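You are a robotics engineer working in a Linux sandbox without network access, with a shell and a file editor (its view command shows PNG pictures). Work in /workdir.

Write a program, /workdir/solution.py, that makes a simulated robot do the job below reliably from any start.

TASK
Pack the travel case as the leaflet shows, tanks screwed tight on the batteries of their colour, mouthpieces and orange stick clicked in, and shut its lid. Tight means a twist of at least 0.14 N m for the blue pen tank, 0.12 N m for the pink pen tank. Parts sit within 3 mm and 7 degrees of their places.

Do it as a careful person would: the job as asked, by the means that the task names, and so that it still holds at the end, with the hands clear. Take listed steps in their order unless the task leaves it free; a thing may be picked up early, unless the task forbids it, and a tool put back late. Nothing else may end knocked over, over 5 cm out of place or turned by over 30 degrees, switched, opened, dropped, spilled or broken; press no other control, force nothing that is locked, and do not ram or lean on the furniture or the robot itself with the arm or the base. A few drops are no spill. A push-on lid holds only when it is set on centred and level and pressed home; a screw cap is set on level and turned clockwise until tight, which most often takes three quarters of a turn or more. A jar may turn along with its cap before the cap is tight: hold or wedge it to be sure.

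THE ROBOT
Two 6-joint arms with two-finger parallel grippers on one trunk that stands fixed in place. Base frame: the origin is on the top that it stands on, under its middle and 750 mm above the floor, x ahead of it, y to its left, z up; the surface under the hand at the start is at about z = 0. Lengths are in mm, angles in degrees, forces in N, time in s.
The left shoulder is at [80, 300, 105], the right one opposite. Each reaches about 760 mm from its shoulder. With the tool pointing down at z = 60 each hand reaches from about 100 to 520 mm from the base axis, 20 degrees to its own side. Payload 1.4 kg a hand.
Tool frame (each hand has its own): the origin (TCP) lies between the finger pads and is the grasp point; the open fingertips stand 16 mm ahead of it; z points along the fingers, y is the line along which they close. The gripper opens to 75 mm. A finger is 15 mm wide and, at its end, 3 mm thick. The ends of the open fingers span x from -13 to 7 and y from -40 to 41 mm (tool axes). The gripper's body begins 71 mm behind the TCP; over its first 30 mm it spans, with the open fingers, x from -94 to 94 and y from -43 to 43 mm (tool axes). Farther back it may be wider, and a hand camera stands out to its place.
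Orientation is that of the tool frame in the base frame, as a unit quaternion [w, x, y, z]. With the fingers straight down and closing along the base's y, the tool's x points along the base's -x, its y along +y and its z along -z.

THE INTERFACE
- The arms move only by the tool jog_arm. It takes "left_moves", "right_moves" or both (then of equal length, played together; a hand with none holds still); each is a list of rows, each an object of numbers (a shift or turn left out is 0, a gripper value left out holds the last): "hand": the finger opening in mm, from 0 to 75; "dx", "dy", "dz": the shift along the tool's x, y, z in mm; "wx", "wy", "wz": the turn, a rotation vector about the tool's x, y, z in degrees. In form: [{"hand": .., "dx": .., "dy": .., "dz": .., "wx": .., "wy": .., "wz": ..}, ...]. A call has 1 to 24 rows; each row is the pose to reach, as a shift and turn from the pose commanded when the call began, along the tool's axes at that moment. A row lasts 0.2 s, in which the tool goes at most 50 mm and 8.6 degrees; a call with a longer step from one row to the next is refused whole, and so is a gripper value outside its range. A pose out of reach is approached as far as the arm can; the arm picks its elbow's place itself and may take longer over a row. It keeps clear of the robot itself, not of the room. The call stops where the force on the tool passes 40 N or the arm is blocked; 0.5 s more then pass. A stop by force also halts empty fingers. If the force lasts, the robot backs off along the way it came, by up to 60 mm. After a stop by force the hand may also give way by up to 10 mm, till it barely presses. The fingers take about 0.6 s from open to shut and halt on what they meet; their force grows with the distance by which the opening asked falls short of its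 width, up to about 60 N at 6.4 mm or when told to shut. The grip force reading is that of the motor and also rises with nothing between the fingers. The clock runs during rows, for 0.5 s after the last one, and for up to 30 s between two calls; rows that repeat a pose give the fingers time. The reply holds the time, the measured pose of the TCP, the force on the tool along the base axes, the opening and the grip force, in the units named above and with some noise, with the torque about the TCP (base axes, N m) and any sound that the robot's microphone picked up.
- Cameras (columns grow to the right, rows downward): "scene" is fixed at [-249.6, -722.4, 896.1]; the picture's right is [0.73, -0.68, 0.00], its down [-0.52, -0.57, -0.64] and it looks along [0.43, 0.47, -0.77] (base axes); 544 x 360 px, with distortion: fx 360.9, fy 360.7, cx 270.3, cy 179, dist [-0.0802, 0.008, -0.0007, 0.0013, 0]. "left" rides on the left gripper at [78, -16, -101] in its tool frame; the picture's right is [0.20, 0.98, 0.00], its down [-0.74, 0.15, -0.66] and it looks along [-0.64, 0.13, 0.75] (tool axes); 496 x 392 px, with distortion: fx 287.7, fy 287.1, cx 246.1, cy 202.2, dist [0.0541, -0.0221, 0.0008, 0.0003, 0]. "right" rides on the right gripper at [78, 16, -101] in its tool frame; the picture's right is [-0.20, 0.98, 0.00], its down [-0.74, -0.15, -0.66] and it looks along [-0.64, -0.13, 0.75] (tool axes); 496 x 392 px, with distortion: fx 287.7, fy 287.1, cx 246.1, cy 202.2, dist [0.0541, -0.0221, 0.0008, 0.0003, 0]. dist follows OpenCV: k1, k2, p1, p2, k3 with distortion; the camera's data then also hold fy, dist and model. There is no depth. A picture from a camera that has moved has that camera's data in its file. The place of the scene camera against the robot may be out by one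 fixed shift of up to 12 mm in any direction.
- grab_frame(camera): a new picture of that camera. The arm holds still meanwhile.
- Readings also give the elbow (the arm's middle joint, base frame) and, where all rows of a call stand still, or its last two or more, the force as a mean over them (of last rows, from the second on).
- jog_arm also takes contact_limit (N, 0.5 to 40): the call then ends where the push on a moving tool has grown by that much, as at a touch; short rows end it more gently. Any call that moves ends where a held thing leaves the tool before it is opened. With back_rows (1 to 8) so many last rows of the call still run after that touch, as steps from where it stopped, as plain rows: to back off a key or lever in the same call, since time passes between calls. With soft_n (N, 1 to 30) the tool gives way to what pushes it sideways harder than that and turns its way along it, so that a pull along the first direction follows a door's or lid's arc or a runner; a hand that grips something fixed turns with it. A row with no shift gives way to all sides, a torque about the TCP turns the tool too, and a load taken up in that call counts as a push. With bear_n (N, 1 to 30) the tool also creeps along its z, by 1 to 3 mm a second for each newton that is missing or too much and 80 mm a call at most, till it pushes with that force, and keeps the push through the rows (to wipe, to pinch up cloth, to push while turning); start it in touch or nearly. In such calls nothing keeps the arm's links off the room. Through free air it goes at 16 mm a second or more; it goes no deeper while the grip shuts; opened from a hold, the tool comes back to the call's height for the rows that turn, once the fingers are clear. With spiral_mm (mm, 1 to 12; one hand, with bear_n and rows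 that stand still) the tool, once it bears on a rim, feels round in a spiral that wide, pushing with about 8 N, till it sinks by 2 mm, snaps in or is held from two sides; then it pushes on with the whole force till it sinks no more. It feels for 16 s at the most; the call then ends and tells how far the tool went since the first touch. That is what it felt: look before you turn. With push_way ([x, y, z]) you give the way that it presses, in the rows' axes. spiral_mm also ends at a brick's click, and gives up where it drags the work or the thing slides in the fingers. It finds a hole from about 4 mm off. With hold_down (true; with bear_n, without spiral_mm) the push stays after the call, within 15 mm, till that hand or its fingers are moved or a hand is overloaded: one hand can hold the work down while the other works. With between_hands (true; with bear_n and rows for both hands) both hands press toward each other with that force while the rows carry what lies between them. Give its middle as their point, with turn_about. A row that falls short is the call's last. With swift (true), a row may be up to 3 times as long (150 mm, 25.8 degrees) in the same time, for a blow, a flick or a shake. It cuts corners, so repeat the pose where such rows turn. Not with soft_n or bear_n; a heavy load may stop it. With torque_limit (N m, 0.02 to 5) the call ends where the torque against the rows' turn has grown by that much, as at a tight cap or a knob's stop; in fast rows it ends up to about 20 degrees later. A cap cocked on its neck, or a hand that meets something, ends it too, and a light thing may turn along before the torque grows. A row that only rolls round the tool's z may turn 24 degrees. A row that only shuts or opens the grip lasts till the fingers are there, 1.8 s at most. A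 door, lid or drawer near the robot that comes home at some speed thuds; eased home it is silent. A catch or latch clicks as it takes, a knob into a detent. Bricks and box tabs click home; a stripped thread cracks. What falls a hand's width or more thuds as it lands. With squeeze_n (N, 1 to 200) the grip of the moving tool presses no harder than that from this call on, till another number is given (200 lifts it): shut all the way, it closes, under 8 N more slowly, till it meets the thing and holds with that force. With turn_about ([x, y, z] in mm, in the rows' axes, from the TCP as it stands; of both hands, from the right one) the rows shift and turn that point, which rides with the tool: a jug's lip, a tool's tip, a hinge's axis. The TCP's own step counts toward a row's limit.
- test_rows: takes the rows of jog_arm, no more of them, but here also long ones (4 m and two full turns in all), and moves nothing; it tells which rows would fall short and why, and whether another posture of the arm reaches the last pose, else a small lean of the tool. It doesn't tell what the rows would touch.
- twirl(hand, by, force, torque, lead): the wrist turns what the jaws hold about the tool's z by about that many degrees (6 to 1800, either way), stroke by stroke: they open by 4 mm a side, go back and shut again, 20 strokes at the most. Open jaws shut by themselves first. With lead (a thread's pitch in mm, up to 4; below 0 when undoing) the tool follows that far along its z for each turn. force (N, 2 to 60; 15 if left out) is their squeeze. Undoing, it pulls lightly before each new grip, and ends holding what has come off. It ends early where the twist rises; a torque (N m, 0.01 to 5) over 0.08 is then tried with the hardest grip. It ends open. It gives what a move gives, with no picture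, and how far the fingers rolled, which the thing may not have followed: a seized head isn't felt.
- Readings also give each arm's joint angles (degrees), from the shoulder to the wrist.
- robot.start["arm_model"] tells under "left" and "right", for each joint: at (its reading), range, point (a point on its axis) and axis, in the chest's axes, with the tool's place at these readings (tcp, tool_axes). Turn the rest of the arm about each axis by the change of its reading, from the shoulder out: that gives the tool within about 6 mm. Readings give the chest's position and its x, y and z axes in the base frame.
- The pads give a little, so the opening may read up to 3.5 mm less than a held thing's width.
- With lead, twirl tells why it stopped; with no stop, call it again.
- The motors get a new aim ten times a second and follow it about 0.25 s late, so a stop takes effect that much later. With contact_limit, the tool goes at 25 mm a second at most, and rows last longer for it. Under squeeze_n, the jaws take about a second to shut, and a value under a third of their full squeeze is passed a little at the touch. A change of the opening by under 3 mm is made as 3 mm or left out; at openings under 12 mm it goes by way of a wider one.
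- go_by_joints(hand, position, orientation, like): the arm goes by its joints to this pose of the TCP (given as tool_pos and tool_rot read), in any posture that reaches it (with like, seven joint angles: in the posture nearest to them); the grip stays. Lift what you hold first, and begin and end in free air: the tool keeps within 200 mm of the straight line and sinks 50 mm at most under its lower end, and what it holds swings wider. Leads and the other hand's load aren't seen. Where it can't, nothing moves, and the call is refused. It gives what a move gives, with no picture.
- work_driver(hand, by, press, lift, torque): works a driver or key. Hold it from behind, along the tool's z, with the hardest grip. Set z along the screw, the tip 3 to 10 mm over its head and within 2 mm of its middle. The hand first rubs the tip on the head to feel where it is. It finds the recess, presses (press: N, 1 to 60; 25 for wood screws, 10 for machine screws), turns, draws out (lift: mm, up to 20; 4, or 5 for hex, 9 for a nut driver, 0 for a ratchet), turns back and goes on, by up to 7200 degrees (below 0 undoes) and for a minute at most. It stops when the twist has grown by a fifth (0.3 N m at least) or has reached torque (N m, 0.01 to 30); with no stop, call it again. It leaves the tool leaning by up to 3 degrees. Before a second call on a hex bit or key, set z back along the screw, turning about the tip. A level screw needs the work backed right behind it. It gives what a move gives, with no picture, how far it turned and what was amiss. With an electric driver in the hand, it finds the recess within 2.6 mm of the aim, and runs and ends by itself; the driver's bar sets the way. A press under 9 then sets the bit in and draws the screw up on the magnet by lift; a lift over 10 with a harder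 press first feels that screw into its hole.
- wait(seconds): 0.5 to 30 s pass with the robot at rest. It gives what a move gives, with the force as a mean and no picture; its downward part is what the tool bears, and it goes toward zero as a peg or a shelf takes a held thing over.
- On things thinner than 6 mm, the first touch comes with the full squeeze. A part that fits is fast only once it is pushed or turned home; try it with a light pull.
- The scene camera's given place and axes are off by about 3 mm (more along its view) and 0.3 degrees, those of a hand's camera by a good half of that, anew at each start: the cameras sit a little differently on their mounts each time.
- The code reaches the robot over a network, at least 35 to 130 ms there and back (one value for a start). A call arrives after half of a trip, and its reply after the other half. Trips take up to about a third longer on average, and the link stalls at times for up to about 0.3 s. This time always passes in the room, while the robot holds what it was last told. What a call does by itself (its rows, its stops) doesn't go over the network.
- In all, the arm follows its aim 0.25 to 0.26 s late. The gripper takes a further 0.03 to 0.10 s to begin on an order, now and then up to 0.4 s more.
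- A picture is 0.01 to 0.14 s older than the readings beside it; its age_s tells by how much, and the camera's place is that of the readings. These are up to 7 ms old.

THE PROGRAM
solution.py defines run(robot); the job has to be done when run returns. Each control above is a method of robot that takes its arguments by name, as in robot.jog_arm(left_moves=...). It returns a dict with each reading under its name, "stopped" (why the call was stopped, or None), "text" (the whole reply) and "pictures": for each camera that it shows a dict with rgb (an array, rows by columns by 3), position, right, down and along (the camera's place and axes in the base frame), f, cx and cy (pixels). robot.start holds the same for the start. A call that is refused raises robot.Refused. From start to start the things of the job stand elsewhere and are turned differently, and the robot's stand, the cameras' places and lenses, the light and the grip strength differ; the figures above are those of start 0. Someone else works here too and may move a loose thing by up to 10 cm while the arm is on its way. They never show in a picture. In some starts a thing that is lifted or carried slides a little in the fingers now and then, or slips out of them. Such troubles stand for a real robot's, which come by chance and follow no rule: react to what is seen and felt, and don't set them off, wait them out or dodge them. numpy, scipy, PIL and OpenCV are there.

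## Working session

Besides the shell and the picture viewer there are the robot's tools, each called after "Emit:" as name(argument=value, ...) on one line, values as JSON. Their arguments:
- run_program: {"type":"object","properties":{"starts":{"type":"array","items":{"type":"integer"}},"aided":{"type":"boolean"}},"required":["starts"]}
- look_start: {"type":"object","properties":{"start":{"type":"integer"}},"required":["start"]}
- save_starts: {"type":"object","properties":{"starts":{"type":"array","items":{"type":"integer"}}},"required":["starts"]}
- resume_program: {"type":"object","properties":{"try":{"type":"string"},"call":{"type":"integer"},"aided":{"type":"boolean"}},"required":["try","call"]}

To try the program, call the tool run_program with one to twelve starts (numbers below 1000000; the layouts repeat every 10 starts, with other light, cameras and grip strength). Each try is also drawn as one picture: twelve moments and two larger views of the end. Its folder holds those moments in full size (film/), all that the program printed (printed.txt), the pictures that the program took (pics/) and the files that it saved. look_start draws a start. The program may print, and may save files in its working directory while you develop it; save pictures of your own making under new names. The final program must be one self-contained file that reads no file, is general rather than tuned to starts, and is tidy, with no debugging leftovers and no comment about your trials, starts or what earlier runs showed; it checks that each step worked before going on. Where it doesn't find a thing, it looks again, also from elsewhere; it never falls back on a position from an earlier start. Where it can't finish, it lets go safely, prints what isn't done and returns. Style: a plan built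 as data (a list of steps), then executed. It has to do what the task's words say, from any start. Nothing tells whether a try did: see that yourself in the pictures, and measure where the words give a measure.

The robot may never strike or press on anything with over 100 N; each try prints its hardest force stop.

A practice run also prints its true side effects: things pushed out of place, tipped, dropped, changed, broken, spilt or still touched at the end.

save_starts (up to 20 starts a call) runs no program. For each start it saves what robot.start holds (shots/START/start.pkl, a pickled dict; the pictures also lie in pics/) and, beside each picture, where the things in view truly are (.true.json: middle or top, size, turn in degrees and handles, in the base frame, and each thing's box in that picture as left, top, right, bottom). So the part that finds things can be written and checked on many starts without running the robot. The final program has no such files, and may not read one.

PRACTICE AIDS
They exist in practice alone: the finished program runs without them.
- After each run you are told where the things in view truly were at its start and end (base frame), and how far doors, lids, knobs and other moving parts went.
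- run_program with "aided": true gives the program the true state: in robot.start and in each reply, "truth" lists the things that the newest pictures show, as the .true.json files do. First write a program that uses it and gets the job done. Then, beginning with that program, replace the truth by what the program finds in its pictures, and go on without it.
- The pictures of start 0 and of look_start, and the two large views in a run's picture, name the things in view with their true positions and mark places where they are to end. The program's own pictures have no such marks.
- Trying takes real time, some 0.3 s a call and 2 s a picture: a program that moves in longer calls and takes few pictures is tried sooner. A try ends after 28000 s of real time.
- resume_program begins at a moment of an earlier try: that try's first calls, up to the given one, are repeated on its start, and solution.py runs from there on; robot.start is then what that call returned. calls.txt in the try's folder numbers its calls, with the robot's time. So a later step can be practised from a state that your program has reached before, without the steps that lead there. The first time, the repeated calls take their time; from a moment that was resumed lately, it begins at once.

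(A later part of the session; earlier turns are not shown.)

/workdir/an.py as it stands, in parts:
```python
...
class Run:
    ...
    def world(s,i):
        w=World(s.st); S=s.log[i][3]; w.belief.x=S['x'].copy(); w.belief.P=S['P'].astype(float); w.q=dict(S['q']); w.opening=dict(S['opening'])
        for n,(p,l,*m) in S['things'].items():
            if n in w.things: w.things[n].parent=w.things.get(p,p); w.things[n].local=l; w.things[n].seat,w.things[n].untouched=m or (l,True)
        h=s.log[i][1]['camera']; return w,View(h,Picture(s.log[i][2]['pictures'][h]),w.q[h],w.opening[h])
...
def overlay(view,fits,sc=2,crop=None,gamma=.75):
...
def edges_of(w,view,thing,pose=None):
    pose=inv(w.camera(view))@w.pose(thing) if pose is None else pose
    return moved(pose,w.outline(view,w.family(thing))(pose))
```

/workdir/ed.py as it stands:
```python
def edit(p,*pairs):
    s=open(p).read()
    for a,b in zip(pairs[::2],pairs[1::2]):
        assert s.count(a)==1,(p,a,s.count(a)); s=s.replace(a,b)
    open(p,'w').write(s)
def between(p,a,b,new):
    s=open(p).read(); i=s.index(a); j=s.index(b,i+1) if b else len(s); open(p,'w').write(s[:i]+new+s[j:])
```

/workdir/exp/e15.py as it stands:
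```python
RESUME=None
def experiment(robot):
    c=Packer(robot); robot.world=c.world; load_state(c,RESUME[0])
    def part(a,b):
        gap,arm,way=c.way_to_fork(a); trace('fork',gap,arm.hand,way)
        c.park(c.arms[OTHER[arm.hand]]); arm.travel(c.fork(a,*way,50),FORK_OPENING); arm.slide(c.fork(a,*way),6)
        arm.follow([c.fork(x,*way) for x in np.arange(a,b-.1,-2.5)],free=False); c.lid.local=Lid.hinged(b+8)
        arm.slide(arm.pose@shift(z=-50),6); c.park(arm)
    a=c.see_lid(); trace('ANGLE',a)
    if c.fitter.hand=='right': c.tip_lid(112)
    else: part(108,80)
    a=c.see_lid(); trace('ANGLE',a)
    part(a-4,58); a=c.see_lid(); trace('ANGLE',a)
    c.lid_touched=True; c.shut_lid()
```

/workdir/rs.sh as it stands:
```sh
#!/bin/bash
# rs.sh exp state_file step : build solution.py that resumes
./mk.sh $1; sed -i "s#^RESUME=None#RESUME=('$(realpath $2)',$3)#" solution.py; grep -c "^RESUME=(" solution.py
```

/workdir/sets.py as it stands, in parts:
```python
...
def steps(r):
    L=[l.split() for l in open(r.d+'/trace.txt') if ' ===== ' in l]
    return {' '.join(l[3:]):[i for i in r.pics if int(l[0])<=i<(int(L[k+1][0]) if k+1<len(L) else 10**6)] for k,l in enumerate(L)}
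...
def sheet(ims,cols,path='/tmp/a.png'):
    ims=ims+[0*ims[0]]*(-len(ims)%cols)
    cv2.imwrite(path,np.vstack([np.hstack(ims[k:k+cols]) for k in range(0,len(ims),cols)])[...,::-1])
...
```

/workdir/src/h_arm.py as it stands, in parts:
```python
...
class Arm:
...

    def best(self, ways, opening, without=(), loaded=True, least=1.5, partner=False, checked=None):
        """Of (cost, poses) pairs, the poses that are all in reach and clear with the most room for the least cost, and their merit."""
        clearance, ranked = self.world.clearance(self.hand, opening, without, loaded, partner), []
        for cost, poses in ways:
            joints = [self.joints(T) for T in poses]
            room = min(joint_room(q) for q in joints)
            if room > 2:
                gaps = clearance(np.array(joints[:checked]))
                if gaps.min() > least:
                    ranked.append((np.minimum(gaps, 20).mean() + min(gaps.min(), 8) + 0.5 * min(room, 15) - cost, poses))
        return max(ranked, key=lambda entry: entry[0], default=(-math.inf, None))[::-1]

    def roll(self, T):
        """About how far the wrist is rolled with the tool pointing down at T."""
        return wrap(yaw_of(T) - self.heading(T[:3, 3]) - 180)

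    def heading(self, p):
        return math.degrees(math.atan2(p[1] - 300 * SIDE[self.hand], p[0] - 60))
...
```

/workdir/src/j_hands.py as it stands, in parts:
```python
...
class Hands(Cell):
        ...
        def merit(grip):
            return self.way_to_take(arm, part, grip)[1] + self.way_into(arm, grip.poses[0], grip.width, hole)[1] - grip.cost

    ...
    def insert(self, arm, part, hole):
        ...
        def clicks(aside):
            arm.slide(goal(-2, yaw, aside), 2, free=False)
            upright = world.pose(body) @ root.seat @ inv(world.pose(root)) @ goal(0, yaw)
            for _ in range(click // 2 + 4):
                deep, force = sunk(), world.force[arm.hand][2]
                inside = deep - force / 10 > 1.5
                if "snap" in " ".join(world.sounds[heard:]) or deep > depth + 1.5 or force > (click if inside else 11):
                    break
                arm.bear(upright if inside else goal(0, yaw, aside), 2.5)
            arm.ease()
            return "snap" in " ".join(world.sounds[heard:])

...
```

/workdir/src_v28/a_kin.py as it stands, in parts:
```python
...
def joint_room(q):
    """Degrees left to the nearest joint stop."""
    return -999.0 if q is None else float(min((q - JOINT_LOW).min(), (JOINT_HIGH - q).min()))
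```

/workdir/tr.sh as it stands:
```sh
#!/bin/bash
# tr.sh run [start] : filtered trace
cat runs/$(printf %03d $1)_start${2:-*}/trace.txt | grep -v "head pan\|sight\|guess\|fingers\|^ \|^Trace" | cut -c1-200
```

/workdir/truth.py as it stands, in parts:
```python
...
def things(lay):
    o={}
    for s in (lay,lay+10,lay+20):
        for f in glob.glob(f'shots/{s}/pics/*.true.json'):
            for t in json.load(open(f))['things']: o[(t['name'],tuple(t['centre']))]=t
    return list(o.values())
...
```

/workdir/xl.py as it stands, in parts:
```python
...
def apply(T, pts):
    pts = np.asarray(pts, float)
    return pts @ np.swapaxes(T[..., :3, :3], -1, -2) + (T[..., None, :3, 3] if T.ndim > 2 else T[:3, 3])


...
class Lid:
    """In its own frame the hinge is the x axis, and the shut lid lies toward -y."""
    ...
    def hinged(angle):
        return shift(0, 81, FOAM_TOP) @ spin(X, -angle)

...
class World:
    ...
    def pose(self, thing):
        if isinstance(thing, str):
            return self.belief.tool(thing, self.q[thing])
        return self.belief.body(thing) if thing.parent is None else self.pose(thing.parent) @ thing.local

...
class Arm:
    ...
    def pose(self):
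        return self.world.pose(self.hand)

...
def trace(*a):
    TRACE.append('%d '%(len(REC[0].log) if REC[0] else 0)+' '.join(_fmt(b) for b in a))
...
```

```bash
cd /workdir && ./tr.sh 31 52; ./rs.sh exp/e15.py runs/030_start50/state_22.pkl 22; cat > t.py <<'E'
from sets import *
import sys
r=Run(int(sys.argv[1])); A=[float(l.split()[-1]) for l in open(r.d+'/trace.txt') if 'ANGLE' in l]+[0]; ims=[]
for k,i in enumerate(r.pics[:12]):
    w,v=r.world(i); lid=w.things['lid']; lid.local=Lid.hinged(A[k//3]); print([t.get('now') for t in r.log[i][2].get('truth',[]) if t['name']=='travel case lid'],end='')
    ims.append(cv2.resize(overlay(v,[edges_of(w,v,lid)],2),None,fx=.35,fy=.35,interpolation=cv2.INTER_AREA))
sheet(ims,3)
E
python3 t.py 31
```

```text
2 lid seen 112.00 18197.00
4 lid seen 112.00 35864.00
7 lid seen 112.00 62822.00
7 lid fit 0.68 102 [-0.87 0.67 0.64 0.17 -0.16 0.29]
8 ANGLE 111.83
8 tip right 24.52
19 lid seen 82.00 17002.00
21 lid seen 82.00 37962.00
24 lid seen 82.00 66850.00
24 lid fit 0.97 139 [0.06 0.42 -1.45 1.16 -0.13 0.09]
25 ANGLE 80.84
25 fork 20.75 right [-1 38 0 1]
32 lid seen 66.00 22248.00
34 lid seen 66.00 44255.00
37 lid seen 66.00 68869.00
37 lid fit 0.97 145 [-0.58 0.70 -0.88 -0.23 0.19 0.09]
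38 ANGLE 66.23
40 lid seen 66.00 22290.00
42 lid seen 66.00 43865.00
45 lid seen 66.00 68694.00
45 lid fit 0.98 148 [-0.40 0.73 -1.10 -0.28 0.17 0.10]
46 lid 19.01 right [-1 30 0 1]
51    ! jog_arm [[heard thud]]
56 lid seen 0.00 13984.00
58 lid seen 0.00 26237.00
61 lid seen 0.00 48588.00
61 lid fit 0.84 122 [-0.77 0.84 -0.19 -0.79 -0.54 0.09]
1
[][][][][][][][][][][][]
```

Emit:
resume_program(try="030_start50", call=823, aided=true)

```text
start 50: the program ran to its end; ended at 1352 s after 69 calls; force stops 0; side effects: none; picture: runs/032_start50/film.png
truly, at the start (base frame, mm): travel case middle [213.0, -240.0, 11.0], turned -87.0 degrees; blue pen battery middle [207.0, 108.0, 41.0], turned -92.0 degrees; pink pen battery middle [205.0, 58.0, 41.0], turned -92.0 degrees; white wall plug middle [192.0, -17.0, 27.0], turned 178.0 degrees; short car plug middle [132.0, -492.0, 21.0], turned -178.0 degrees; tobacco refill middle [231.0, -511.0, 27.0], turned -88.0 degrees; brass pen coil middle [179.0, -421.0, 18.0], turned -88.0 degrees; menthol refill middle [227.0, -420.0, 27.0], turned -88.0 degrees; brass pen coil middle [180.0, -467.0, 18.0], turned -88.0 degrees; vanilla refill middle [229.0, -465.0, 27.0], turned -88.0 degrees; brass pen coil middle [182.0, -513.0, 18.0], turned -88.0 degrees; brass pen coil middle [184.0, -559.0, 18.0], turned -88.0 degrees; blue pen tank middle [158.0, 60.0, 31.0], turned -92.0 degrees; pink pen tank middle [160.0, 110.0, 31.0], turned -92.0 degrees; black mouthpiece middle [110.0, 61.0, 24.0], turned -92.0 degrees; orange charging stick middle [117.0, -14.0, 29.0], turned 178.0 degrees
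truly, at the end (base frame, mm): travel case middle [213.0, -240.0, 11.0], turned -87.0 degrees; blue staff t-shirt middle [234.0, 350.0, 41.0], its own corners (two of the hem, then the upper outer ends) [[232.0, 481.0, 4.0], [257.0, 331.0, 2.0], [127.0, 446.0, 1.0], [298.0, 434.0, 1.0]], the middle of its top edge [208.0, 220.0, 7.0], 13% lying open; travel case lid middle [213.0, -240.0, 48.0], turned to -0.0 degrees (shut 0.0, open 112.0); refill holder middle [182.0, -490.0, 7.0], turned -88.0 degrees; travel case leaflet middle [514.0, 103.0, 133.0], turned -94.0 degrees; green towel middle [513.0, -532.0, 22.0], its own corners [[531.0, -416.0, 1.0], [486.0, -510.0, 1.0], [531.0, -682.0, 1.0], [633.0, -566.0, 1.0]], 22% lying open; pen parts holder middle [159.0, 39.0, 10.0], turned -92.0 degrees
truly, parts that move: travel case lid turns from 0 (shut) to 112 (open) degrees: -0 at the start, -0 to -0 on the way, -0 at the end
```

```bash
cd /workdir && ./tr.sh 32 50 | tr '\n' ';'; cat > t.py <<'E'
from sets import *
for s,ii in ((59,(317,319,334,351)),(57,(301,))):
    r=Run(30,s)
    for i in ii:
        w,v=r.world(i); m=w.things['blue mouthpiece']; T={t['name']:t for t in r.log[i][2].get('truth',[])}
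        tm=[t['centre'] for t in r.log[i][2].get('truth',[]) if 'mouth' in t['name']]
        print(s,i,'q',v.q,'mouth est',apply(w.pose(m),10*Z),tm,'tank est',apply(w.pose(w.things['blue tank']),22.5*Z),T.get('blue pen tank',{}).get('centre'))
E
python3 t.py; ./tr.sh 30 59 | sed -n '/click the blue/,$p' | grep -A1 ready | grep sunk | cut -c1-30 | tr '\n' ';'
```

```text
3 lid seen 112.00 26240.00;6 lid seen 112.00 33316.00;9 lid seen 112.00 43419.00;9 lid fit 0.74 93 [0.66 0.49 2.18 0.50 0.16 -0.10];10 ANGLE 111.50;10 fork 22.51 left [-1 30 0 1];18 lid seen 90.00 17121.00;21 lid seen 90.00 25342.00;24 lid seen 90.00 35788.00;24 lid fit 0.78 104 [0.20 0.47 2.50 1.23 0.16 -0.05];25 ANGLE 88.77;25 fork 28.24 left [-1 30 0 1];33 lid seen 68.00 21767.00;36 lid seen 68.00 30166.00;39 lid seen 68.00 40070.00;39 lid fit 0.99 128 [-0.69 0.96 0.33 0.14 -0.08 0.06];40 ANGLE 67.86;43 lid seen 68.00 22079.00;46 lid seen 68.00 30392.00;49 lid seen 68.00 40063.00;49 lid fit 0.99 127 [-0.75 0.80 0.73 0.16 -0.15 0.08];50 lid 19.54 left [-1 30 0 1];55    ! jog_arm [[heard thud]];62 lid seen 0.00 19535.00;65 lid seen 0.00 43396.00;68 lid seen 0.00 76589.00;68 lid fit 1.00 87 [-0.57 -0.15 -0.16 0.52 0.19 0.25];59 317 q [ 28.05 -13.43 113.07  81.45  78.75 110.28] mouth est [225.9  112.41 140.15] [[217.0, 119.0, 141.0]] tank est [225.9 111.2  96.5] [217.0, 117.0, 97.0]
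59 319 q [ 27.72 -14.36 115.96  78.2   77.12 110.07] mouth est [225.79 109.42 133.63] [[217.0, 116.0, 134.0]] tank est [225.88 110.45  96.5 ] [217.0, 117.0, 97.0]
59 334 q [ 26.25 -15.89 118.07  77.07  75.99 108.33] mouth est [223.8  113.31 131.28] [[216.0, 120.0, 132.0]] tank est [225.06 112.88  96.47] [217.0, 118.0, 97.0]
59 351 q [ 27.4  -14.85 116.85  77.77  76.83 109.43] mouth est [224.45 110.71 131.76] [[216.0, 117.0, 132.0]] tank est [225.65 110.75  96.5 ] [217.0, 118.0, 97.0]
57 301 q [-28.39   7.93 112.4   61.34  90.96   3.42] mouth est [ 283.44 -413.81   39.98] [[278.0, -419.0, 40.0], [279.0, -368.0, 24.0]] tank est [ 188.1  -411.03   96.5 ] [182.0, -415.0, 97.0]
322 sunk [1.84 1.51 -0.65] [0.;338 sunk [1.55 0.74 -0.75] [3.;357 sunk [0.82 1.29 -0.53] [-0;374 sunk [2.08 2.39 -0.43] [-0;394 sunk [1.80 2.16 -0.52] [2.;413 sunk [-0.95 0.61 -2.61] [0;431 sunk [1.22 -0.32 -0.28] [-;445 sunk [0.39 -0.00 -0.60] [1;461 sunk [0.65 1.12 -0.66] [0.;481 sunk [1.05 0.35 -0.72] [3.;500 sunk [0.51 1.75 -0.33] [0.;518 sunk [1.27 2.27 -0.60] [1.;539 sunk [0.34 -0.59 -1.29] [1;547 sunk [0.90 0.08 -0.03] [0.;560 sunk [0.91 0.27 0.09] [0.1;576 sunk [1.57 -0.26 -3.37] [-;589 sunk [1.48 0.79 -0.22] [-0;603 sunk [-0.61 0.39 -3.13] [0;615 sunk [-1.22 -0.01 -0.41] [;632 sunk [-1.00 -1.50 -0.33] [;652 sunk [0.43 -1.59 0.16] [0.;666 sunk [1.25 -1.25 0.27] [3.;
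```

```bash
cd /workdir && ./tr.sh 30 59 | awk '$1>=409 && $1<=430 || $1>=572 && $1<=588' | cut -c1-80; for s in 50 51 52 53 54 55 56 58; do ./tr.sh 30 $s | sed -n '/===== 7/,/===== 9/p' | grep -A1 "ready\|lean" | grep "sunk\|lean" | awk '/lean/{printf "\n'$s' lean %s:",$NF} /sunk/{printf " %s %s %s",$3,$4,$5}'; done
```

```text
412 ready
413 sunk [-0.95 0.61 -2.61] [0.70 0.70 0.00]
414 sunk [0.27 -0.12 -5.09] [0.60 -0.30 2.00]
415 sunk [1.76 2.31 -6.16] [2.20 -0.30 1.70]
416 sunk [1.54 1.57 -6.00] [0.30 0.60 3.10]
417 sunk [2.32 1.68 -6.32] [-0.30 1.40 2.40]
418 sunk [3.65 1.09 -6.27] [0.90 -0.90 4.50]
419 sunk [3.41 1.61 -6.63] [3.00 -1.60 7.30]
420 sunk [4.13 0.96 -6.81] [-0.40 0.40 4.90]
421 sunk [4.78 1.03 -7.18] [0.10 -0.10 7.10]
422 sunk [3.21 2.25 -7.14] [-0.70 -0.80 8.70]
423 sunk [3.85 2.28 -7.47] [0.90 -0.50 9.50]
424 sunk [4.09 3.10 -7.59] [1.00 -0.60 10.50]
428 part blue battery 0.81 30 [-0.05 0.01 -0.00 0.20 -2.01 -0.00]
430 ready
572 part blue battery 0.67 47 [-0.30 0.15 0.01 -2.32 -7.05 -0.00]
575 ready
576 sunk [1.57 -0.26 -3.37] [-2.70 0.50 -1.70]
577 sunk [10.57 -5.47 -9.39] [2.70 1.90 1.60]
581 part blue battery 0.76 38 [0.13 0.12 0.01 -5.66 5.68 0.00]
588 ready

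50 lean 0.00: [0.47 0.49 0.11]
50 lean -12.00: [0.20 1.07 0.44]
51 lean -12.00: [1.95 1.31 0.55]
51 lean 0.00: [-0.60 -0.51 -0.52]
52 lean 15.00: [0.56 -0.33 -1.46] [-1.05 -0.33 0.06]
52 lean 15.00: [0.30 -2.62 -0.77]
53 lean -12.00: [-0.83 -0.32 -4.37] [2.43 1.46 0.34] [1.42 1.87 0.46] [2.94 1.71 -0.19]
53 lean 0.00: [0.62 -0.18 0.38]
54 lean 0.00: [-0.68 -0.73 -0.85]
54 lean -12.00: [1.77 0.36 -0.23]
55 lean 0.00: [0.14 -0.92 -0.14]
55 lean -12.00: [2.43 0.23 -0.15]
56 lean 0.00: [-0.52 -0.12 0.12]
56 lean -12.00: [0.09 0.22 -0.86] [-0.20 0.19 -1.74] [1.88 0.53 0.19]
58 lean 0.00: [-0.04 -0.37 0.36]
58 lean -12.00: [2.39 1.29 -0.55]
```

```bash
cd /workdir && python3 - <<'E'
from ed import *
edit('src/j_hands.py','or deep > depth + 1.5 or','or deep - force / 5 > depth + 1 or')
between('src/h_arm.py','    def best(self','    def roll(self','''    def best(self, ways, opening, without=(), loaded=True, least=1.5, partner=False, checked=None):
        """Of (cost, poses) pairs, the poses that are all in reach and clear with the most room for the least cost, and their merit.

        A way with next to no room is taken only where there is no other.
        """
        clearance, ranked = self.world.clearance(self.hand, opening, without, loaded, partner), []
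        for cost, poses in ways:
            joints = [self.joints(T) for T in poses]
            room = min(joint_room(q) for q in joints)
            if room > -1:
                gaps = clearance(np.array(joints[:checked]))
                if gaps.min() > least - 1.5:
                    cost += 40 * (room < 2) + 40 * (gaps.min() < least)
                    ranked.append((np.minimum(gaps, 20).mean() + min(gaps.min(), 8) + 0.5 * min(room, 15) - cost, poses))
        return max(ranked, key=lambda entry: entry[0], default=(-math.inf, None))[::-1]

''')
E
sed -n 136,160p src/a_kin.py; ./mk.sh exp/e13.py; ./dry.sh " again" 0 2 5 7 | cut -c1-140
```

```text
def inverse(hand, T):
    """Joint angles for a tool pose, or None if it is too far; the joints' ranges aren't applied."""
    s = SIDE[hand]
    w = apply(T, -HAND) - vec(60, 300 * s, 105)
    heading = math.degrees(math.atan2(w[1], w[0]))
    R = turn(-Z * heading) @ T[:3, :3]
    lean = math.degrees(math.atan2(R[0, 2], R[2, 2]))
    lean = (lean + 45) % 360 - 45
    side = math.degrees(math.asin(np.clip(-R[1, 2], -1, 1)))
    roll = math.degrees(math.atan2(R[1, 0], R[1, 1]))
    r = math.hypot(w[0], w[1]) - 20 - WRIST * math.sin(math.radians(lean))
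    h = w[2] - WRIST * math.cos(math.radians(lean))
    fore = math.hypot(*FOREARM)
    c = (r * r + h * h - UPPER_ARM ** 2 - fore ** 2) / (2 * UPPER_ARM * fore)
    if abs(c) > 1:
        return None
    bend = math.acos(c)
    q2 = math.degrees(math.atan2(r, h) - math.atan2(fore * math.sin(bend), UPPER_ARM + fore * math.cos(bend)))
    q3 = math.degrees(bend - math.atan2(*FOREARM))
    return vec(-s * heading, q2, q3, lean - q2 - q3, 90 - s * side, -s * roll)


def joint_room(q):
    """Degrees left to the nearest joint stop."""
    return -999.0 if q is None else float(min((q - JOINT_LOW).min(), (JOINT_HIGH - q).min()))
The case is packed and shut.;0 cpu 41 [] ['lid 22.51 left [-1 30 0 1]'];
The case is packed and shut.;2 cpu 32 [] ['lid 18.99 right [-1 46 0 1]'];
The case is packed and shut.;5 cpu 37 [] ['lid 22.39 left [-1 30 0 1]'];
The case is packed and shut.;7 cpu 29 [] ['lid 12.22 left [1 46 0 -1]'];
```

Emit:
run_program(starts=[60,61,62,63,64,65,66,67,68,69], aided=true)

```text
start 60: the program ran to its end; ended at 1254 s after 828 calls; force stops 0; side effects: none; picture: runs/033_start60/film.png
truly, at the start (base frame, mm): travel case middle [213.0, -240.0, 11.0], turned -87.0 degrees; blue pen battery middle [207.0, 108.0, 41.0], turned -92.0 degrees; pink pen battery middle [205.0, 58.0, 41.0], turned -92.0 degrees; white wall plug middle [192.0, -17.0, 27.0], turned 178.0 degrees; short car plug middle [132.0, -492.0, 21.0], turned -178.0 degrees; tobacco refill middle [231.0, -511.0, 27.0], turned -88.0 degrees; menthol refill middle [227.0, -420.0, 27.0], turned -88.0 degrees; brass pen coil middle [180.0, -467.0, 18.0], turned -88.0 degrees; vanilla refill middle [229.0, -465.0, 27.0], turned -88.0 degrees; brass pen coil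 middle [182.0, -513.0, 18.0], turned -88.0 degrees; cherry refill middle [233.0, -557.0, 27.0], turned -88.0 degrees; brass pen coil middle [184.0, -559.0, 18.0], turned -88.0 degrees; blue pen tank middle [158.0, 60.0, 31.0], turned -92.0 degrees; pink pen tank middle [160.0, 110.0, 31.0], turned -92.0 degrees; orange charging stick middle [117.0, -14.0, 29.0], turned 178.0 degrees; blue staff t-shirt middle [234.0, 350.0, 41.0], its own corners (two of the hem, then the upper outer ends) [[232.0, 481.0, 4.0], [257.0, 331.0, 2.0], [127.0, 446.0, 1.0], [298.0, 434.0, 1.0]], the middle of its top edge [208.0, 220.0, 7.0], 13% lying open
truly, at the end (base frame, mm): travel case middle [213.0, -240.0, 11.0], turned -87.0 degrees; white wall plug middle [227.0, -162.0, 23.0], turned -46.0 degrees; orange charging stick middle [229.0, -194.0, 23.0], turned -49.0 degrees; blue staff t-shirt middle [234.0, 350.0, 41.0], its own corners (two of the hem, then the upper outer ends) [[232.0, 481.0, 4.0], [257.0, 331.0, 2.0], [127.0, 446.0, 1.0], [298.0, 434.0, 1.0]], the middle of its top edge [208.0, 220.0, 7.0], 13% lying open; travel case lid middle [213.0, -240.0, 48.0], turned to -0.0 degrees (shut 0.0, open 112.0); refill holder middle [182.0, -490.0, 7.0], turned -88.0 degrees; travel case leaflet middle [514.0, 103.0, 133.0], turned -94.0 degrees; green towel middle [513.0, -532.0, 22.0], its own corners [[531.0, -416.0, 1.0], [486.0, -510.0, 1.0], [531.0, -682.0, 1.0], [633.0, -566.0, 1.0]], 22% lying open; pen parts holder middle [159.0, 39.0, 10.0], turned -92.0 degrees
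truly, parts that move: travel case lid turns from 0 (shut) to 112 (open) degrees: 112 at the start, -0 to 112 on the way, -0 at the end
The case is packed and shut.

start 61: the program ran to its end; ended at 1200 s after 846 calls; force stops 0; side effects: none; picture: runs/033_start61/film.png
truly, at the start (base frame, mm): travel case middle [216.0, -208.0, 11.0], turned -93.0 degrees; blue pen battery middle [215.0, 110.0, 41.0], turned -90.0 degrees; pink pen battery middle [215.0, 60.0, 41.0], turned -90.0 degrees; white wall plug middle [205.0, -15.0, 27.0], turned -180.0 degrees; short car plug middle [119.0, -474.0, 21.0], turned 161.0 degrees; tobacco refill middle [204.0, -527.0, 27.0], turned -109.0 degrees; brass pen coil middle [158.0, -511.0, 18.0], turned -109.0 degrees; cherry refill middle [189.0, -571.0, 27.0], turned -109.0 degrees; brass pen coil middle [143.0, -555.0, 18.0], turned -109.0 degrees; blue pen tank middle [168.0, 60.0, 31.0], turned -90.0 degrees; black mouthpiece middle [120.0, 110.0, 24.0], turned -90.0 degrees; pink pen tank middle [168.0, 110.0, 31.0], turned -90.0 degrees; black mouthpiece middle [120.0, 60.0, 24.0], turned -90.0 degrees; orange charging stick middle [130.0, -15.0, 29.0], turned 180.0 degrees; travel case lid middle [352.0, -214.0, 88.0], turned to 112.0 degrees (shut 0.0, open 112.0); blue staff t-shirt middle [234.0, 350.0, 41.0], its own corners (two of the hem, then the upper outer ends) [[232.0, 481.0, 4.0], [257.0, 331.0, 2.0], [127.0, 446.0, 1.0], [298.0, 434.0, 1.0]], the middle of its top edge [208.0, 220.0, 7.0], 13% lying open
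truly, at the end (base frame, mm): travel case middle [216.0, -208.0, 11.0], turned -93.0 degrees; white wall plug middle [238.0, -131.0, 23.0], turned -51.0 degrees; orange charging stick middle [237.0, -163.0, 23.0], turned -14.0 degrees; blue staff t-shirt middle [234.0, 350.0, 41.0], its own corners (two of the hem, then the upper outer ends) [[232.0, 481.0, 4.0], [257.0, 331.0, 2.0], [127.0, 446.0, 1.0], [298.0, 434.0, 1.0]], the middle of its top edge [208.0, 220.0, 7.0], 13% lying open; travel case lid middle [216.0, -208.0, 48.0], turned to -0.0 degrees (shut 0.0, open 112.0); refill holder middle [166.0, -490.0, 7.0], turned -109.0 degrees; travel case leaflet middle [485.0, 68.0, 133.0], turned -78.0 degrees; green towel middle [513.0, -532.0, 22.0], its own corners [[531.0, -416.0, 1.0], [486.0, -510.0, 1.0], [531.0, -682.0, 1.0], [633.0, -566.0, 1.0]], 22% lying open; pen parts holder middle [170.0, 40.0, 10.0], turned -90.0 degrees
truly, parts that move: travel case lid turns from 0 (shut) to 112 (open) degrees: 112 at the start, -0 to 112 on the way, -0 at the end
The case is packed and shut.

start 62: the program ran to its end; ended at 1196 s after 853 calls; force stops 0; side effects: none; picture: runs/033_start62/film.png
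truly, at the start (base frame, mm): travel case middle [195.0, 41.0, 11.0], turned 97.0 degrees; blue pen battery middle [181.0, -315.0, 41.0], turned 96.0 degrees; pink pen battery middle [176.0, -266.0, 41.0], turned 96.0 degrees; white wall plug middle [177.0, -190.0, 27.0], turned 6.0 degrees; short car plug middle [279.0, 288.0, 21.0], turned -5.0 degrees; tobacco refill middle [183.0, 319.0, 27.0], turned 85.0 degrees; brass pen coil middle [224.0, 223.0, 18.0], turned 85.0 degrees; menthol refill middle [176.0, 227.0, 27.0], turned 85.0 degrees; brass pen coil middle [228.0, 269.0, 18.0], turned 85.0 degrees; vanilla refill middle [179.0, 273.0, 27.0], turned 85.0 degrees; cherry refill middle [187.0, 365.0, 27.0], turned 85.0 degrees; blue pen tank middle [222.0, -260.0, 31.0], turned 96.0 degrees; black mouthpiece middle [276.0, -305.0, 24.0], turned 96.0 degrees; pink pen tank middle [228.0, -310.0, 31.0], turned 96.0 degrees; black mouthpiece middle [270.0, -255.0, 24.0], turned 96.0 degrees; refill holder middle [229.0, 292.0, 7.0], turned 85.0 degrees
truly, at the end (base frame, mm): travel case middle [188.0, 60.0, 11.0], turned 89.0 degrees; refill holder middle [229.0, 292.0, 7.0], turned 85.0 degrees; pen parts holder middle [218.0, -241.0, 10.0], turned 96.0 degrees; blue staff t-shirt middle [166.0, -550.0, 41.0], its own corners (two of the hem, then the upper outer ends) [[168.0, -681.0, 4.0], [143.0, -531.0, 2.0], [273.0, -646.0, 1.0], [102.0, -634.0, 1.0]], the middle of its top edge [192.0, -420.0, 7.0], 13% lying open; travel case lid middle [189.0, 60.0, 48.0], turned to -0.0 degrees (shut 0.0, open 112.0)
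truly, parts that move: travel case lid turns from 0 (shut) to 112 (open) degrees: 112 at the start, -0 to 112 on the way, -0 at the end
The case is packed and shut.

start 63: the program ran to its end; ended at 1256 s after 866 calls; force stops 0; side effects: none; picture: runs/033_start63/film.png
truly, at the start (base frame, mm): travel case middle [201.0, -232.0, 11.0], turned -89.0 degrees; blue pen battery middle [231.0, 102.0, 41.0], turned -100.0 degrees; pink pen battery middle [222.0, 52.0, 41.0], turned -100.0 degrees; white wall plug middle [199.0, -19.0, 27.0], turned 170.0 degrees; short car plug middle [164.0, -499.0, 21.0], turned 180.0 degrees; tobacco refill middle [262.0, -523.0, 27.0], turned -90.0 degrees; menthol refill middle [263.0, -431.0, 27.0], turned -90.0 degrees; vanilla refill middle [262.0, -477.0, 27.0], turned -90.0 degrees; cherry refill middle [262.0, -569.0, 27.0], turned -90.0 degrees; brass pen coil middle [213.0, -569.0, 18.0], turned -90.0 degrees; blue pen tank middle [176.0, 61.0, 31.0], turned -100.0 degrees; pink pen tank middle [185.0, 110.0, 31.0], turned -100.0 degrees; orange charging stick middle [125.0, -6.0, 29.0], turned 170.0 degrees; travel case lid middle [337.0, -229.0, 88.0], turned to 112.0 degrees (shut 0.0, open 112.0); blue staff t-shirt middle [234.0, 350.0, 41.0], its own corners (two of the hem, then the upper outer ends) [[232.0, 481.0, 4.0], [257.0, 331.0, 2.0], [127.0, 446.0, 1.0], [298.0, 434.0, 1.0]], the middle of its top edge [208.0, 220.0, 7.0], 13% lying open; travel case leaflet middle [451.0, 146.0, 133.0], turned -88.0 degrees
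truly, at the end (base frame, mm): travel case middle [201.0, -232.0, 11.0], turned -89.0 degrees; white wall plug middle [218.0, -155.0, 23.0], turned -47.0 degrees; orange charging stick middle [219.0, -187.0, 23.0], turned -26.0 degrees; blue staff t-shirt middle [234.0, 350.0, 41.0], its own corners (two of the hem, then the upper outer ends) [[232.0, 481.0, 4.0], [257.0, 331.0, 2.0], [127.0, 446.0, 1.0], [298.0, 434.0, 1.0]], the middle of its top edge [208.0, 220.0, 7.0], 13% lying open; travel case lid middle [201.0, -232.0, 48.0], turned to -0.0 degrees (shut 0.0, open 112.0); refill holder middle [214.0, -500.0, 7.0], turned -90.0 degrees; travel case leaflet middle [451.0, 146.0, 133.0], turned -88.0 degrees; green towel middle [513.0, -532.0, 22.0], its own corners [[531.0, -416.0, 1.0], [486.0, -510.0, 1.0], [531.0, -682.0, 1.0], [633.0, -566.0, 1.0]], 22% lying open; pen parts holder middle [175.0, 41.0, 10.0], turned -101.0 degrees
truly, parts that move: travel case lid turns from 0 (shut) to 112 (open) degrees: 112 at the start, -0 to 112 on the way, -0 at the end
The case is packed and shut.

start 64: the program ran to its end; ended at 1178 s after 820 calls; force stops 0; side effects: none; picture: runs/033_start64/film.png
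truly, at the start (base frame, mm): travel case middle [219.0, -231.0, 11.0], turned -90.0 degrees; blue pen battery middle [219.0, 120.0, 41.0], turned -84.0 degrees; pink pen battery middle [225.0, 70.0, 41.0], turned -84.0 degrees; white wall plug middle [223.0, -5.0, 27.0], turned -174.0 degrees; short car plug middle [132.0, -475.0, 21.0], turned 174.0 degrees; tobacco refill middle [227.0, -509.0, 27.0], turned -96.0 degrees; brass pen coil middle [189.0, -412.0, 18.0], turned -96.0 degrees; menthol refill middle [237.0, -417.0, 27.0], turned -96.0 degrees; brass pen coil middle [184.0, -458.0, 18.0], turned -96.0 degrees; vanilla refill middle [232.0, -463.0, 27.0], turned -96.0 degrees; brass pen coil middle [179.0, -503.0, 18.0], turned -96.0 degrees; brass pen coil middle [174.0, -549.0, 18.0], turned -96.0 degrees; blue pen tank middle [178.0, 65.0, 31.0], turned -84.0 degrees; pink pen tank middle [172.0, 115.0, 31.0], turned -84.0 degrees; orange charging stick middle [148.0, -14.0, 29.0], turned -174.0 degrees; blue staff t-shirt middle [234.0, 350.0, 41.0], its own corners (two of the hem, then the upper outer ends) [[232.0, 481.0, 4.0], [257.0, 331.0, 2.0], [127.0, 446.0, 1.0], [298.0, 434.0, 1.0]], the middle of its top edge [208.0, 220.0, 7.0], 13% lying open
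truly, at the end (base frame, mm): travel case middle [219.0, -231.0, 11.0], turned -90.0 degrees; white wall plug middle [238.0, -154.0, 23.0], turned -48.0 degrees; orange charging stick middle [238.0, -186.0, 23.0], turned -89.0 degrees; blue staff t-shirt middle [234.0, 350.0, 41.0], its own corners (two of the hem, then the upper outer ends) [[232.0, 481.0, 4.0], [257.0, 331.0, 2.0], [127.0, 446.0, 1.0], [298.0, 434.0, 1.0]], the middle of its top edge [208.0, 220.0, 7.0], 13% lying open; travel case lid middle [219.0, -231.0, 48.0], turned to -0.0 degrees (shut 0.0, open 112.0); refill holder middle [182.0, -481.0, 7.0], turned -96.0 degrees; green towel middle [513.0, -532.0, 22.0], its own corners [[531.0, -416.0, 1.0], [486.0, -510.0, 1.0], [531.0, -682.0, 1.0], [633.0, -566.0, 1.0]], 22% lying open; travel case leaflet middle [514.0, 40.0, 133.0], turned -93.0 degrees; pen parts holder middle [182.0, 45.0, 10.0], turned -84.0 degrees
truly, parts that move: travel case lid turns from 0 (shut) to 112 (open) degrees: 112 at the start, -0 to 112 on the way, -0 at the end
The case is packed and shut.

start 65: the program ran to its end; ended at 1204 s after 800 calls; force stops 0; side effects: none; picture: runs/033_start65/film.png
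truly, at the start (base frame, mm): travel case middle [216.0, -238.0, 11.0], turned -97.0 degrees; white wall plug middle [188.0, -15.0, 27.0], turned 179.0 degrees; short car plug middle [165.0, -485.0, 21.0], turned -178.0 degrees; tobacco refill middle [263.0, -506.0, 27.0], turned -88.0 degrees; brass pen coil middle [212.0, -415.0, 18.0], turned -88.0 degrees; menthol refill middle [261.0, -414.0, 27.0], turned -88.0 degrees; brass pen coil middle [213.0, -461.0, 18.0], turned -88.0 degrees; vanilla refill middle [262.0, -460.0, 27.0], turned -88.0 degrees; brass pen coil middle [214.0, -507.0, 18.0], turned -88.0 degrees; cherry refill middle [265.0, -552.0, 27.0], turned -88.0 degrees; brass pen coil middle [216.0, -553.0, 18.0], turned -88.0 degrees; blue pen tank middle [153.0, 61.0, 31.0], turned -91.0 degrees; black mouthpiece middle [106.0, 112.0, 24.0], turned -91.0 degrees; black mouthpiece middle [105.0, 62.0, 24.0], turned -91.0 degrees; orange charging stick middle [113.0, -13.0, 29.0], turned 179.0 degrees; blue staff t-shirt middle [234.0, 350.0, 41.0], its own corners (two of the hem, then the upper outer ends) [[232.0, 481.0, 4.0], [257.0, 331.0, 2.0], [127.0, 446.0, 1.0], [298.0, 434.0, 1.0]], the middle of its top edge [208.0, 220.0, 7.0], 13% lying open
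truly, at the end (base frame, mm): travel case middle [216.0, -238.0, 11.0], turned -97.0 degrees; white wall plug middle [244.0, -164.0, 23.0], turned -55.0 degrees; orange charging stick middle [241.0, -196.0, 23.0], turned -174.0 degrees; blue staff t-shirt middle [234.0, 350.0, 41.0], its own corners (two of the hem, then the upper outer ends) [[232.0, 481.0, 4.0], [257.0, 331.0, 2.0], [127.0, 446.0, 1.0], [298.0, 434.0, 1.0]], the middle of its top edge [208.0, 220.0, 7.0], 13% lying open; travel case lid middle [216.0, -238.0, 48.0], turned to -0.0 degrees (shut 0.0, open 112.0); green towel middle [513.0, -532.0, 22.0], its own corners [[531.0, -416.0, 1.0], [486.0, -510.0, 1.0], [531.0, -682.0, 1.0], [633.0, -566.0, 1.0]], 22% lying open; travel case leaflet middle [483.0, 61.0, 133.0], turned -83.0 degrees; pen parts holder middle [155.0, 41.0, 10.0], turned -91.0 degrees
truly, parts that move: travel case lid turns from 0 (shut) to 112 (open) degrees: 112 at the start, -0 to 112 on the way, -0 at the end
The case is packed and shut.

start 66: the program ran to its end; ended at 1275 s after 876 calls; force stops 0; side effects: none; picture: runs/033_start66/film.png
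truly, at the start (base frame, mm): travel case middle [211.0, -202.0, 11.0], turned -83.0 degrees; blue pen battery middle [215.0, 110.0, 41.0], turned -90.0 degrees; pink pen battery middle [215.0, 60.0, 41.0], turned -90.0 degrees; white wall plug middle [205.0, -15.0, 27.0], turned -180.0 degrees; short car plug middle [151.0, -475.0, 21.0], turned 170.0 degrees; tobacco refill middle [244.0, -515.0, 27.0], turned -100.0 degrees; brass pen coil middle [212.0, -416.0, 18.0], turned -100.0 degrees; menthol refill middle [260.0, -424.0, 27.0], turned -100.0 degrees; brass pen coil middle [204.0, -461.0, 18.0], turned -100.0 degrees; vanilla refill middle [252.0, -470.0, 27.0], turned -100.0 degrees; brass pen coil middle [196.0, -507.0, 18.0], turned -100.0 degrees; cherry refill middle [236.0, -560.0, 27.0], turned -100.0 degrees; brass pen coil middle [188.0, -552.0, 18.0], turned -100.0 degrees; blue pen tank middle [168.0, 60.0, 31.0], turned -90.0 degrees; pink pen tank middle [168.0, 110.0, 31.0], turned -90.0 degrees; orange charging stick middle [130.0, -15.0, 29.0], turned 180.0 degrees
truly, at the end (base frame, mm): travel case middle [211.0, -202.0, 11.0], turned -83.0 degrees; white wall plug middle [219.0, -124.0, 23.0], turned -42.0 degrees; orange charging stick middle [224.0, -156.0, 23.0], turned -42.0 degrees; blue staff t-shirt middle [234.0, 350.0, 41.0], its own corners (two of the hem, then the upper outer ends) [[232.0, 481.0, 4.0], [257.0, 331.0, 2.0], [127.0, 446.0, 1.0], [298.0, 434.0, 1.0]], the middle of its top edge [208.0, 220.0, 7.0], 13% lying open; travel case lid middle [211.0, -203.0, 48.0], turned to -0.0 degrees (shut 0.0, open 112.0); refill holder middle [201.0, -484.0, 7.0], turned -100.0 degrees; travel case leaflet middle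 [480.0, 131.0, 133.0], turned -87.0 degrees; green towel middle [513.0, -532.0, 22.0], its own corners [[531.0, -416.0, 1.0], [486.0, -510.0, 1.0], [531.0, -682.0, 1.0], [633.0, -566.0, 1.0]], 22% lying open; pen parts holder middle [170.0, 40.0, 10.0], turned -90.0 degrees
truly, parts that move: travel case lid turns from 0 (shut) to 112 (open) degrees: 112 at the start, -0 to 112 on the way, -0 at the end
The case is packed and shut.

start 67: the program ran to its end; ended at 1241 s after 846 calls; force stops 0; side effects: none; picture: runs/033_start67/film.png
truly, at the start (base frame, mm): travel case middle [201.0, -70.0, 11.0], turned 86.0 degrees; blue pen battery middle [182.0, -415.0, 41.0], turned 88.0 degrees; pink pen battery middle [184.0, -365.0, 41.0], turned 88.0 degrees; white wall plug middle [197.0, -290.0, 27.0], turned -2.0 degrees; short car plug middle [272.0, 196.0, 21.0], turned 3.0 degrees; tobacco refill middle [173.0, 214.0, 27.0], turned 93.0 degrees; brass pen coil middle [227.0, 125.0, 18.0], turned 93.0 degrees; menthol refill middle [178.0, 122.0, 27.0], turned 93.0 degrees; brass pen coil middle [225.0, 171.0, 18.0], turned 93.0 degrees; vanilla refill middle [176.0, 168.0, 27.0], turned 93.0 degrees; brass pen coil middle [222.0, 217.0, 18.0], turned 93.0 degrees; cherry refill middle [171.0, 260.0, 27.0], turned 93.0 degrees; blue pen tank middle [231.0, -366.0, 31.0], turned 88.0 degrees; black mouthpiece middle [277.0, -418.0, 24.0], turned 88.0 degrees; pink pen tank middle [229.0, -416.0, 31.0], turned 88.0 degrees; black mouthpiece middle [279.0, -368.0, 24.0], turned 88.0 degrees
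truly, at the end (base frame, mm): travel case middle [199.0, -72.0, 11.0], turned 87.0 degrees; pen parts holder middle [230.0, -346.0, 10.0], turned 88.0 degrees; refill holder middle [223.0, 194.0, 7.0], turned 93.0 degrees; travel case lid middle [199.0, -72.0, 48.0], turned to -0.0 degrees (shut 0.0, open 112.0); blue staff t-shirt middle [166.0, -650.0, 41.0], its own corners (two of the hem, then the upper outer ends) [[168.0, -781.0, 4.0], [143.0, -631.0, 2.0], [273.0, -746.0, 1.0], [102.0, -734.0, 1.0]], the middle of its top edge [192.0, -520.0, 7.0], 13% lying open; travel case leaflet middle [-139.0, -375.0, 133.0], turned 93.0 degrees
truly, parts that move: travel case lid turns from 0 (shut) to 112 (open) degrees: 112 at the start, -0 to 112 on the way, -0 at the end
The case is packed and shut.

start 68: the program ran to its end; ended at 1288 s after 877 calls; force stops 0; side effects: none; picture: runs/033_start68/film.png
truly, at the start (base frame, mm): travel case middle [216.0, -203.0, 11.0], turned -97.0 degrees; blue pen battery middle [212.0, 111.0, 41.0], turned -95.0 degrees; pink pen battery middle [208.0, 61.0, 41.0], turned -95.0 degrees; white wall plug middle [192.0, -13.0, 27.0], turned 175.0 degrees; short car plug middle [163.0, -484.0, 21.0], turned 179.0 degrees; tobacco refill middle [261.0, -508.0, 27.0], turned -91.0 degrees; brass pen coil middle [213.0, -416.0, 18.0], turned -91.0 degrees; menthol refill middle [262.0, -416.0, 27.0], turned -91.0 degrees; brass pen coil middle [213.0, -462.0, 18.0], turned -91.0 degrees; vanilla refill middle [262.0, -462.0, 27.0], turned -91.0 degrees; brass pen coil middle [212.0, -508.0, 18.0], turned -91.0 degrees; cherry refill middle [261.0, -554.0, 27.0], turned -91.0 degrees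; brass pen coil middle [212.0, -554.0, 18.0], turned -91.0 degrees; blue pen tank middle [161.0, 65.0, 31.0], turned -95.0 degrees; pink pen tank middle [165.0, 115.0, 31.0], turned -95.0 degrees; orange charging stick middle [117.0, -7.0, 29.0], turned 175.0 degrees
truly, at the end (base frame, mm): travel case middle [216.0, -203.0, 11.0], turned -97.0 degrees; white wall plug middle [244.0, -128.0, 23.0], turned -55.0 degrees; orange charging stick middle [241.0, -160.0, 23.0], turned -59.0 degrees; blue staff t-shirt middle [234.0, 350.0, 41.0], its own corners (two of the hem, then the upper outer ends) [[232.0, 481.0, 4.0], [257.0, 331.0, 2.0], [127.0, 446.0, 1.0], [298.0, 434.0, 1.0]], the middle of its top edge [208.0, 220.0, 7.0], 13% lying open; travel case lid middle [216.0, -202.0, 48.0], turned to -0.0 degrees (shut 0.0, open 112.0); refill holder middle [213.0, -485.0, 7.0], turned -91.0 degrees; travel case leaflet middle [498.0, 154.0, 133.0], turned -95.0 degrees; green towel middle [513.0, -532.0, 22.0], its own corners [[531.0, -416.0, 1.0], [486.0, -510.0, 1.0], [531.0, -682.0, 1.0], [633.0, -566.0, 1.0]], 22% lying open; pen parts holder middle [162.0, 45.0, 10.0], turned -95.0 degrees
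truly, parts that move: travel case lid turns from 0 (shut) to 112 (open) degrees: -0 at the start, -0 to -0 on the way, -0 at the end
The case is packed and shut.

start 69: the program ran to its end; ended at 1211 s after 809 calls; force stops 0; side effects: none; picture: runs/033_start69/film.png
truly, at the start (base frame, mm): travel case middle [212.0, -239.0, 11.0], turned -93.0 degrees; blue pen battery middle [217.0, 118.0, 41.0], turned -87.0 degrees; pink pen battery middle [220.0, 68.0, 41.0], turned -87.0 degrees; white wall plug middle [213.0, -8.0, 27.0], turned -177.0 degrees; short car plug middle [128.0, -509.0, 21.0], turned -172.0 degrees; tobacco refill middle [229.0, -519.0, 27.0], turned -82.0 degrees; brass pen coil middle [168.0, -434.0, 18.0], turned -82.0 degrees; menthol refill middle [216.0, -428.0, 27.0], turned -82.0 degrees; brass pen coil middle [174.0, -480.0, 18.0], turned -82.0 degrees; vanilla refill middle [222.0, -473.0, 27.0], turned -82.0 degrees; brass pen coil middle [180.0, -526.0, 18.0], turned -82.0 degrees; cherry refill middle [235.0, -565.0, 27.0], turned -82.0 degrees; brass pen coil middle [186.0, -571.0, 18.0], turned -82.0 degrees; blue pen tank middle [173.0, 65.0, 31.0], turned -87.0 degrees; pink pen tank middle [170.0, 115.0, 31.0], turned -87.0 degrees; orange charging stick middle [138.0, -11.0, 29.0], turned -177.0 degrees
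truly, at the end (base frame, mm): travel case middle [212.0, -239.0, 11.0], turned -93.0 degrees; white wall plug middle [235.0, -163.0, 23.0], turned -51.0 degrees; orange charging stick middle [234.0, -195.0, 23.0], turned -84.0 degrees; blue staff t-shirt middle [234.0, 350.0, 41.0], its own corners (two of the hem, then the upper outer ends) [[232.0, 481.0, 4.0], [257.0, 331.0, 2.0], [127.0, 446.0, 1.0], [298.0, 434.0, 1.0]], the middle of its top edge [208.0, 220.0, 7.0], 13% lying open; travel case lid middle [212.0, -239.0, 48.0], turned to -0.0 degrees (shut 0.0, open 112.0); refill holder middle [178.0, -503.0, 7.0], turned -82.0 degrees; green towel middle [513.0, -532.0, 22.0], its own corners [[531.0, -416.0, 1.0], [486.0, -510.0, 1.0], [531.0, -682.0, 1.0], [633.0, -566.0, 1.0]], 22% lying open; travel case leaflet middle [465.0, 88.0, 133.0], turned -97.0 degrees; pen parts holder middle [176.0, 45.0, 10.0], turned -87.0 degrees
truly, parts that move: travel case lid turns from 0 (shut) to 112 (open) degrees: 112 at the start, -0 to 112 on the way, -0 at the end
The case is packed and shut.
```

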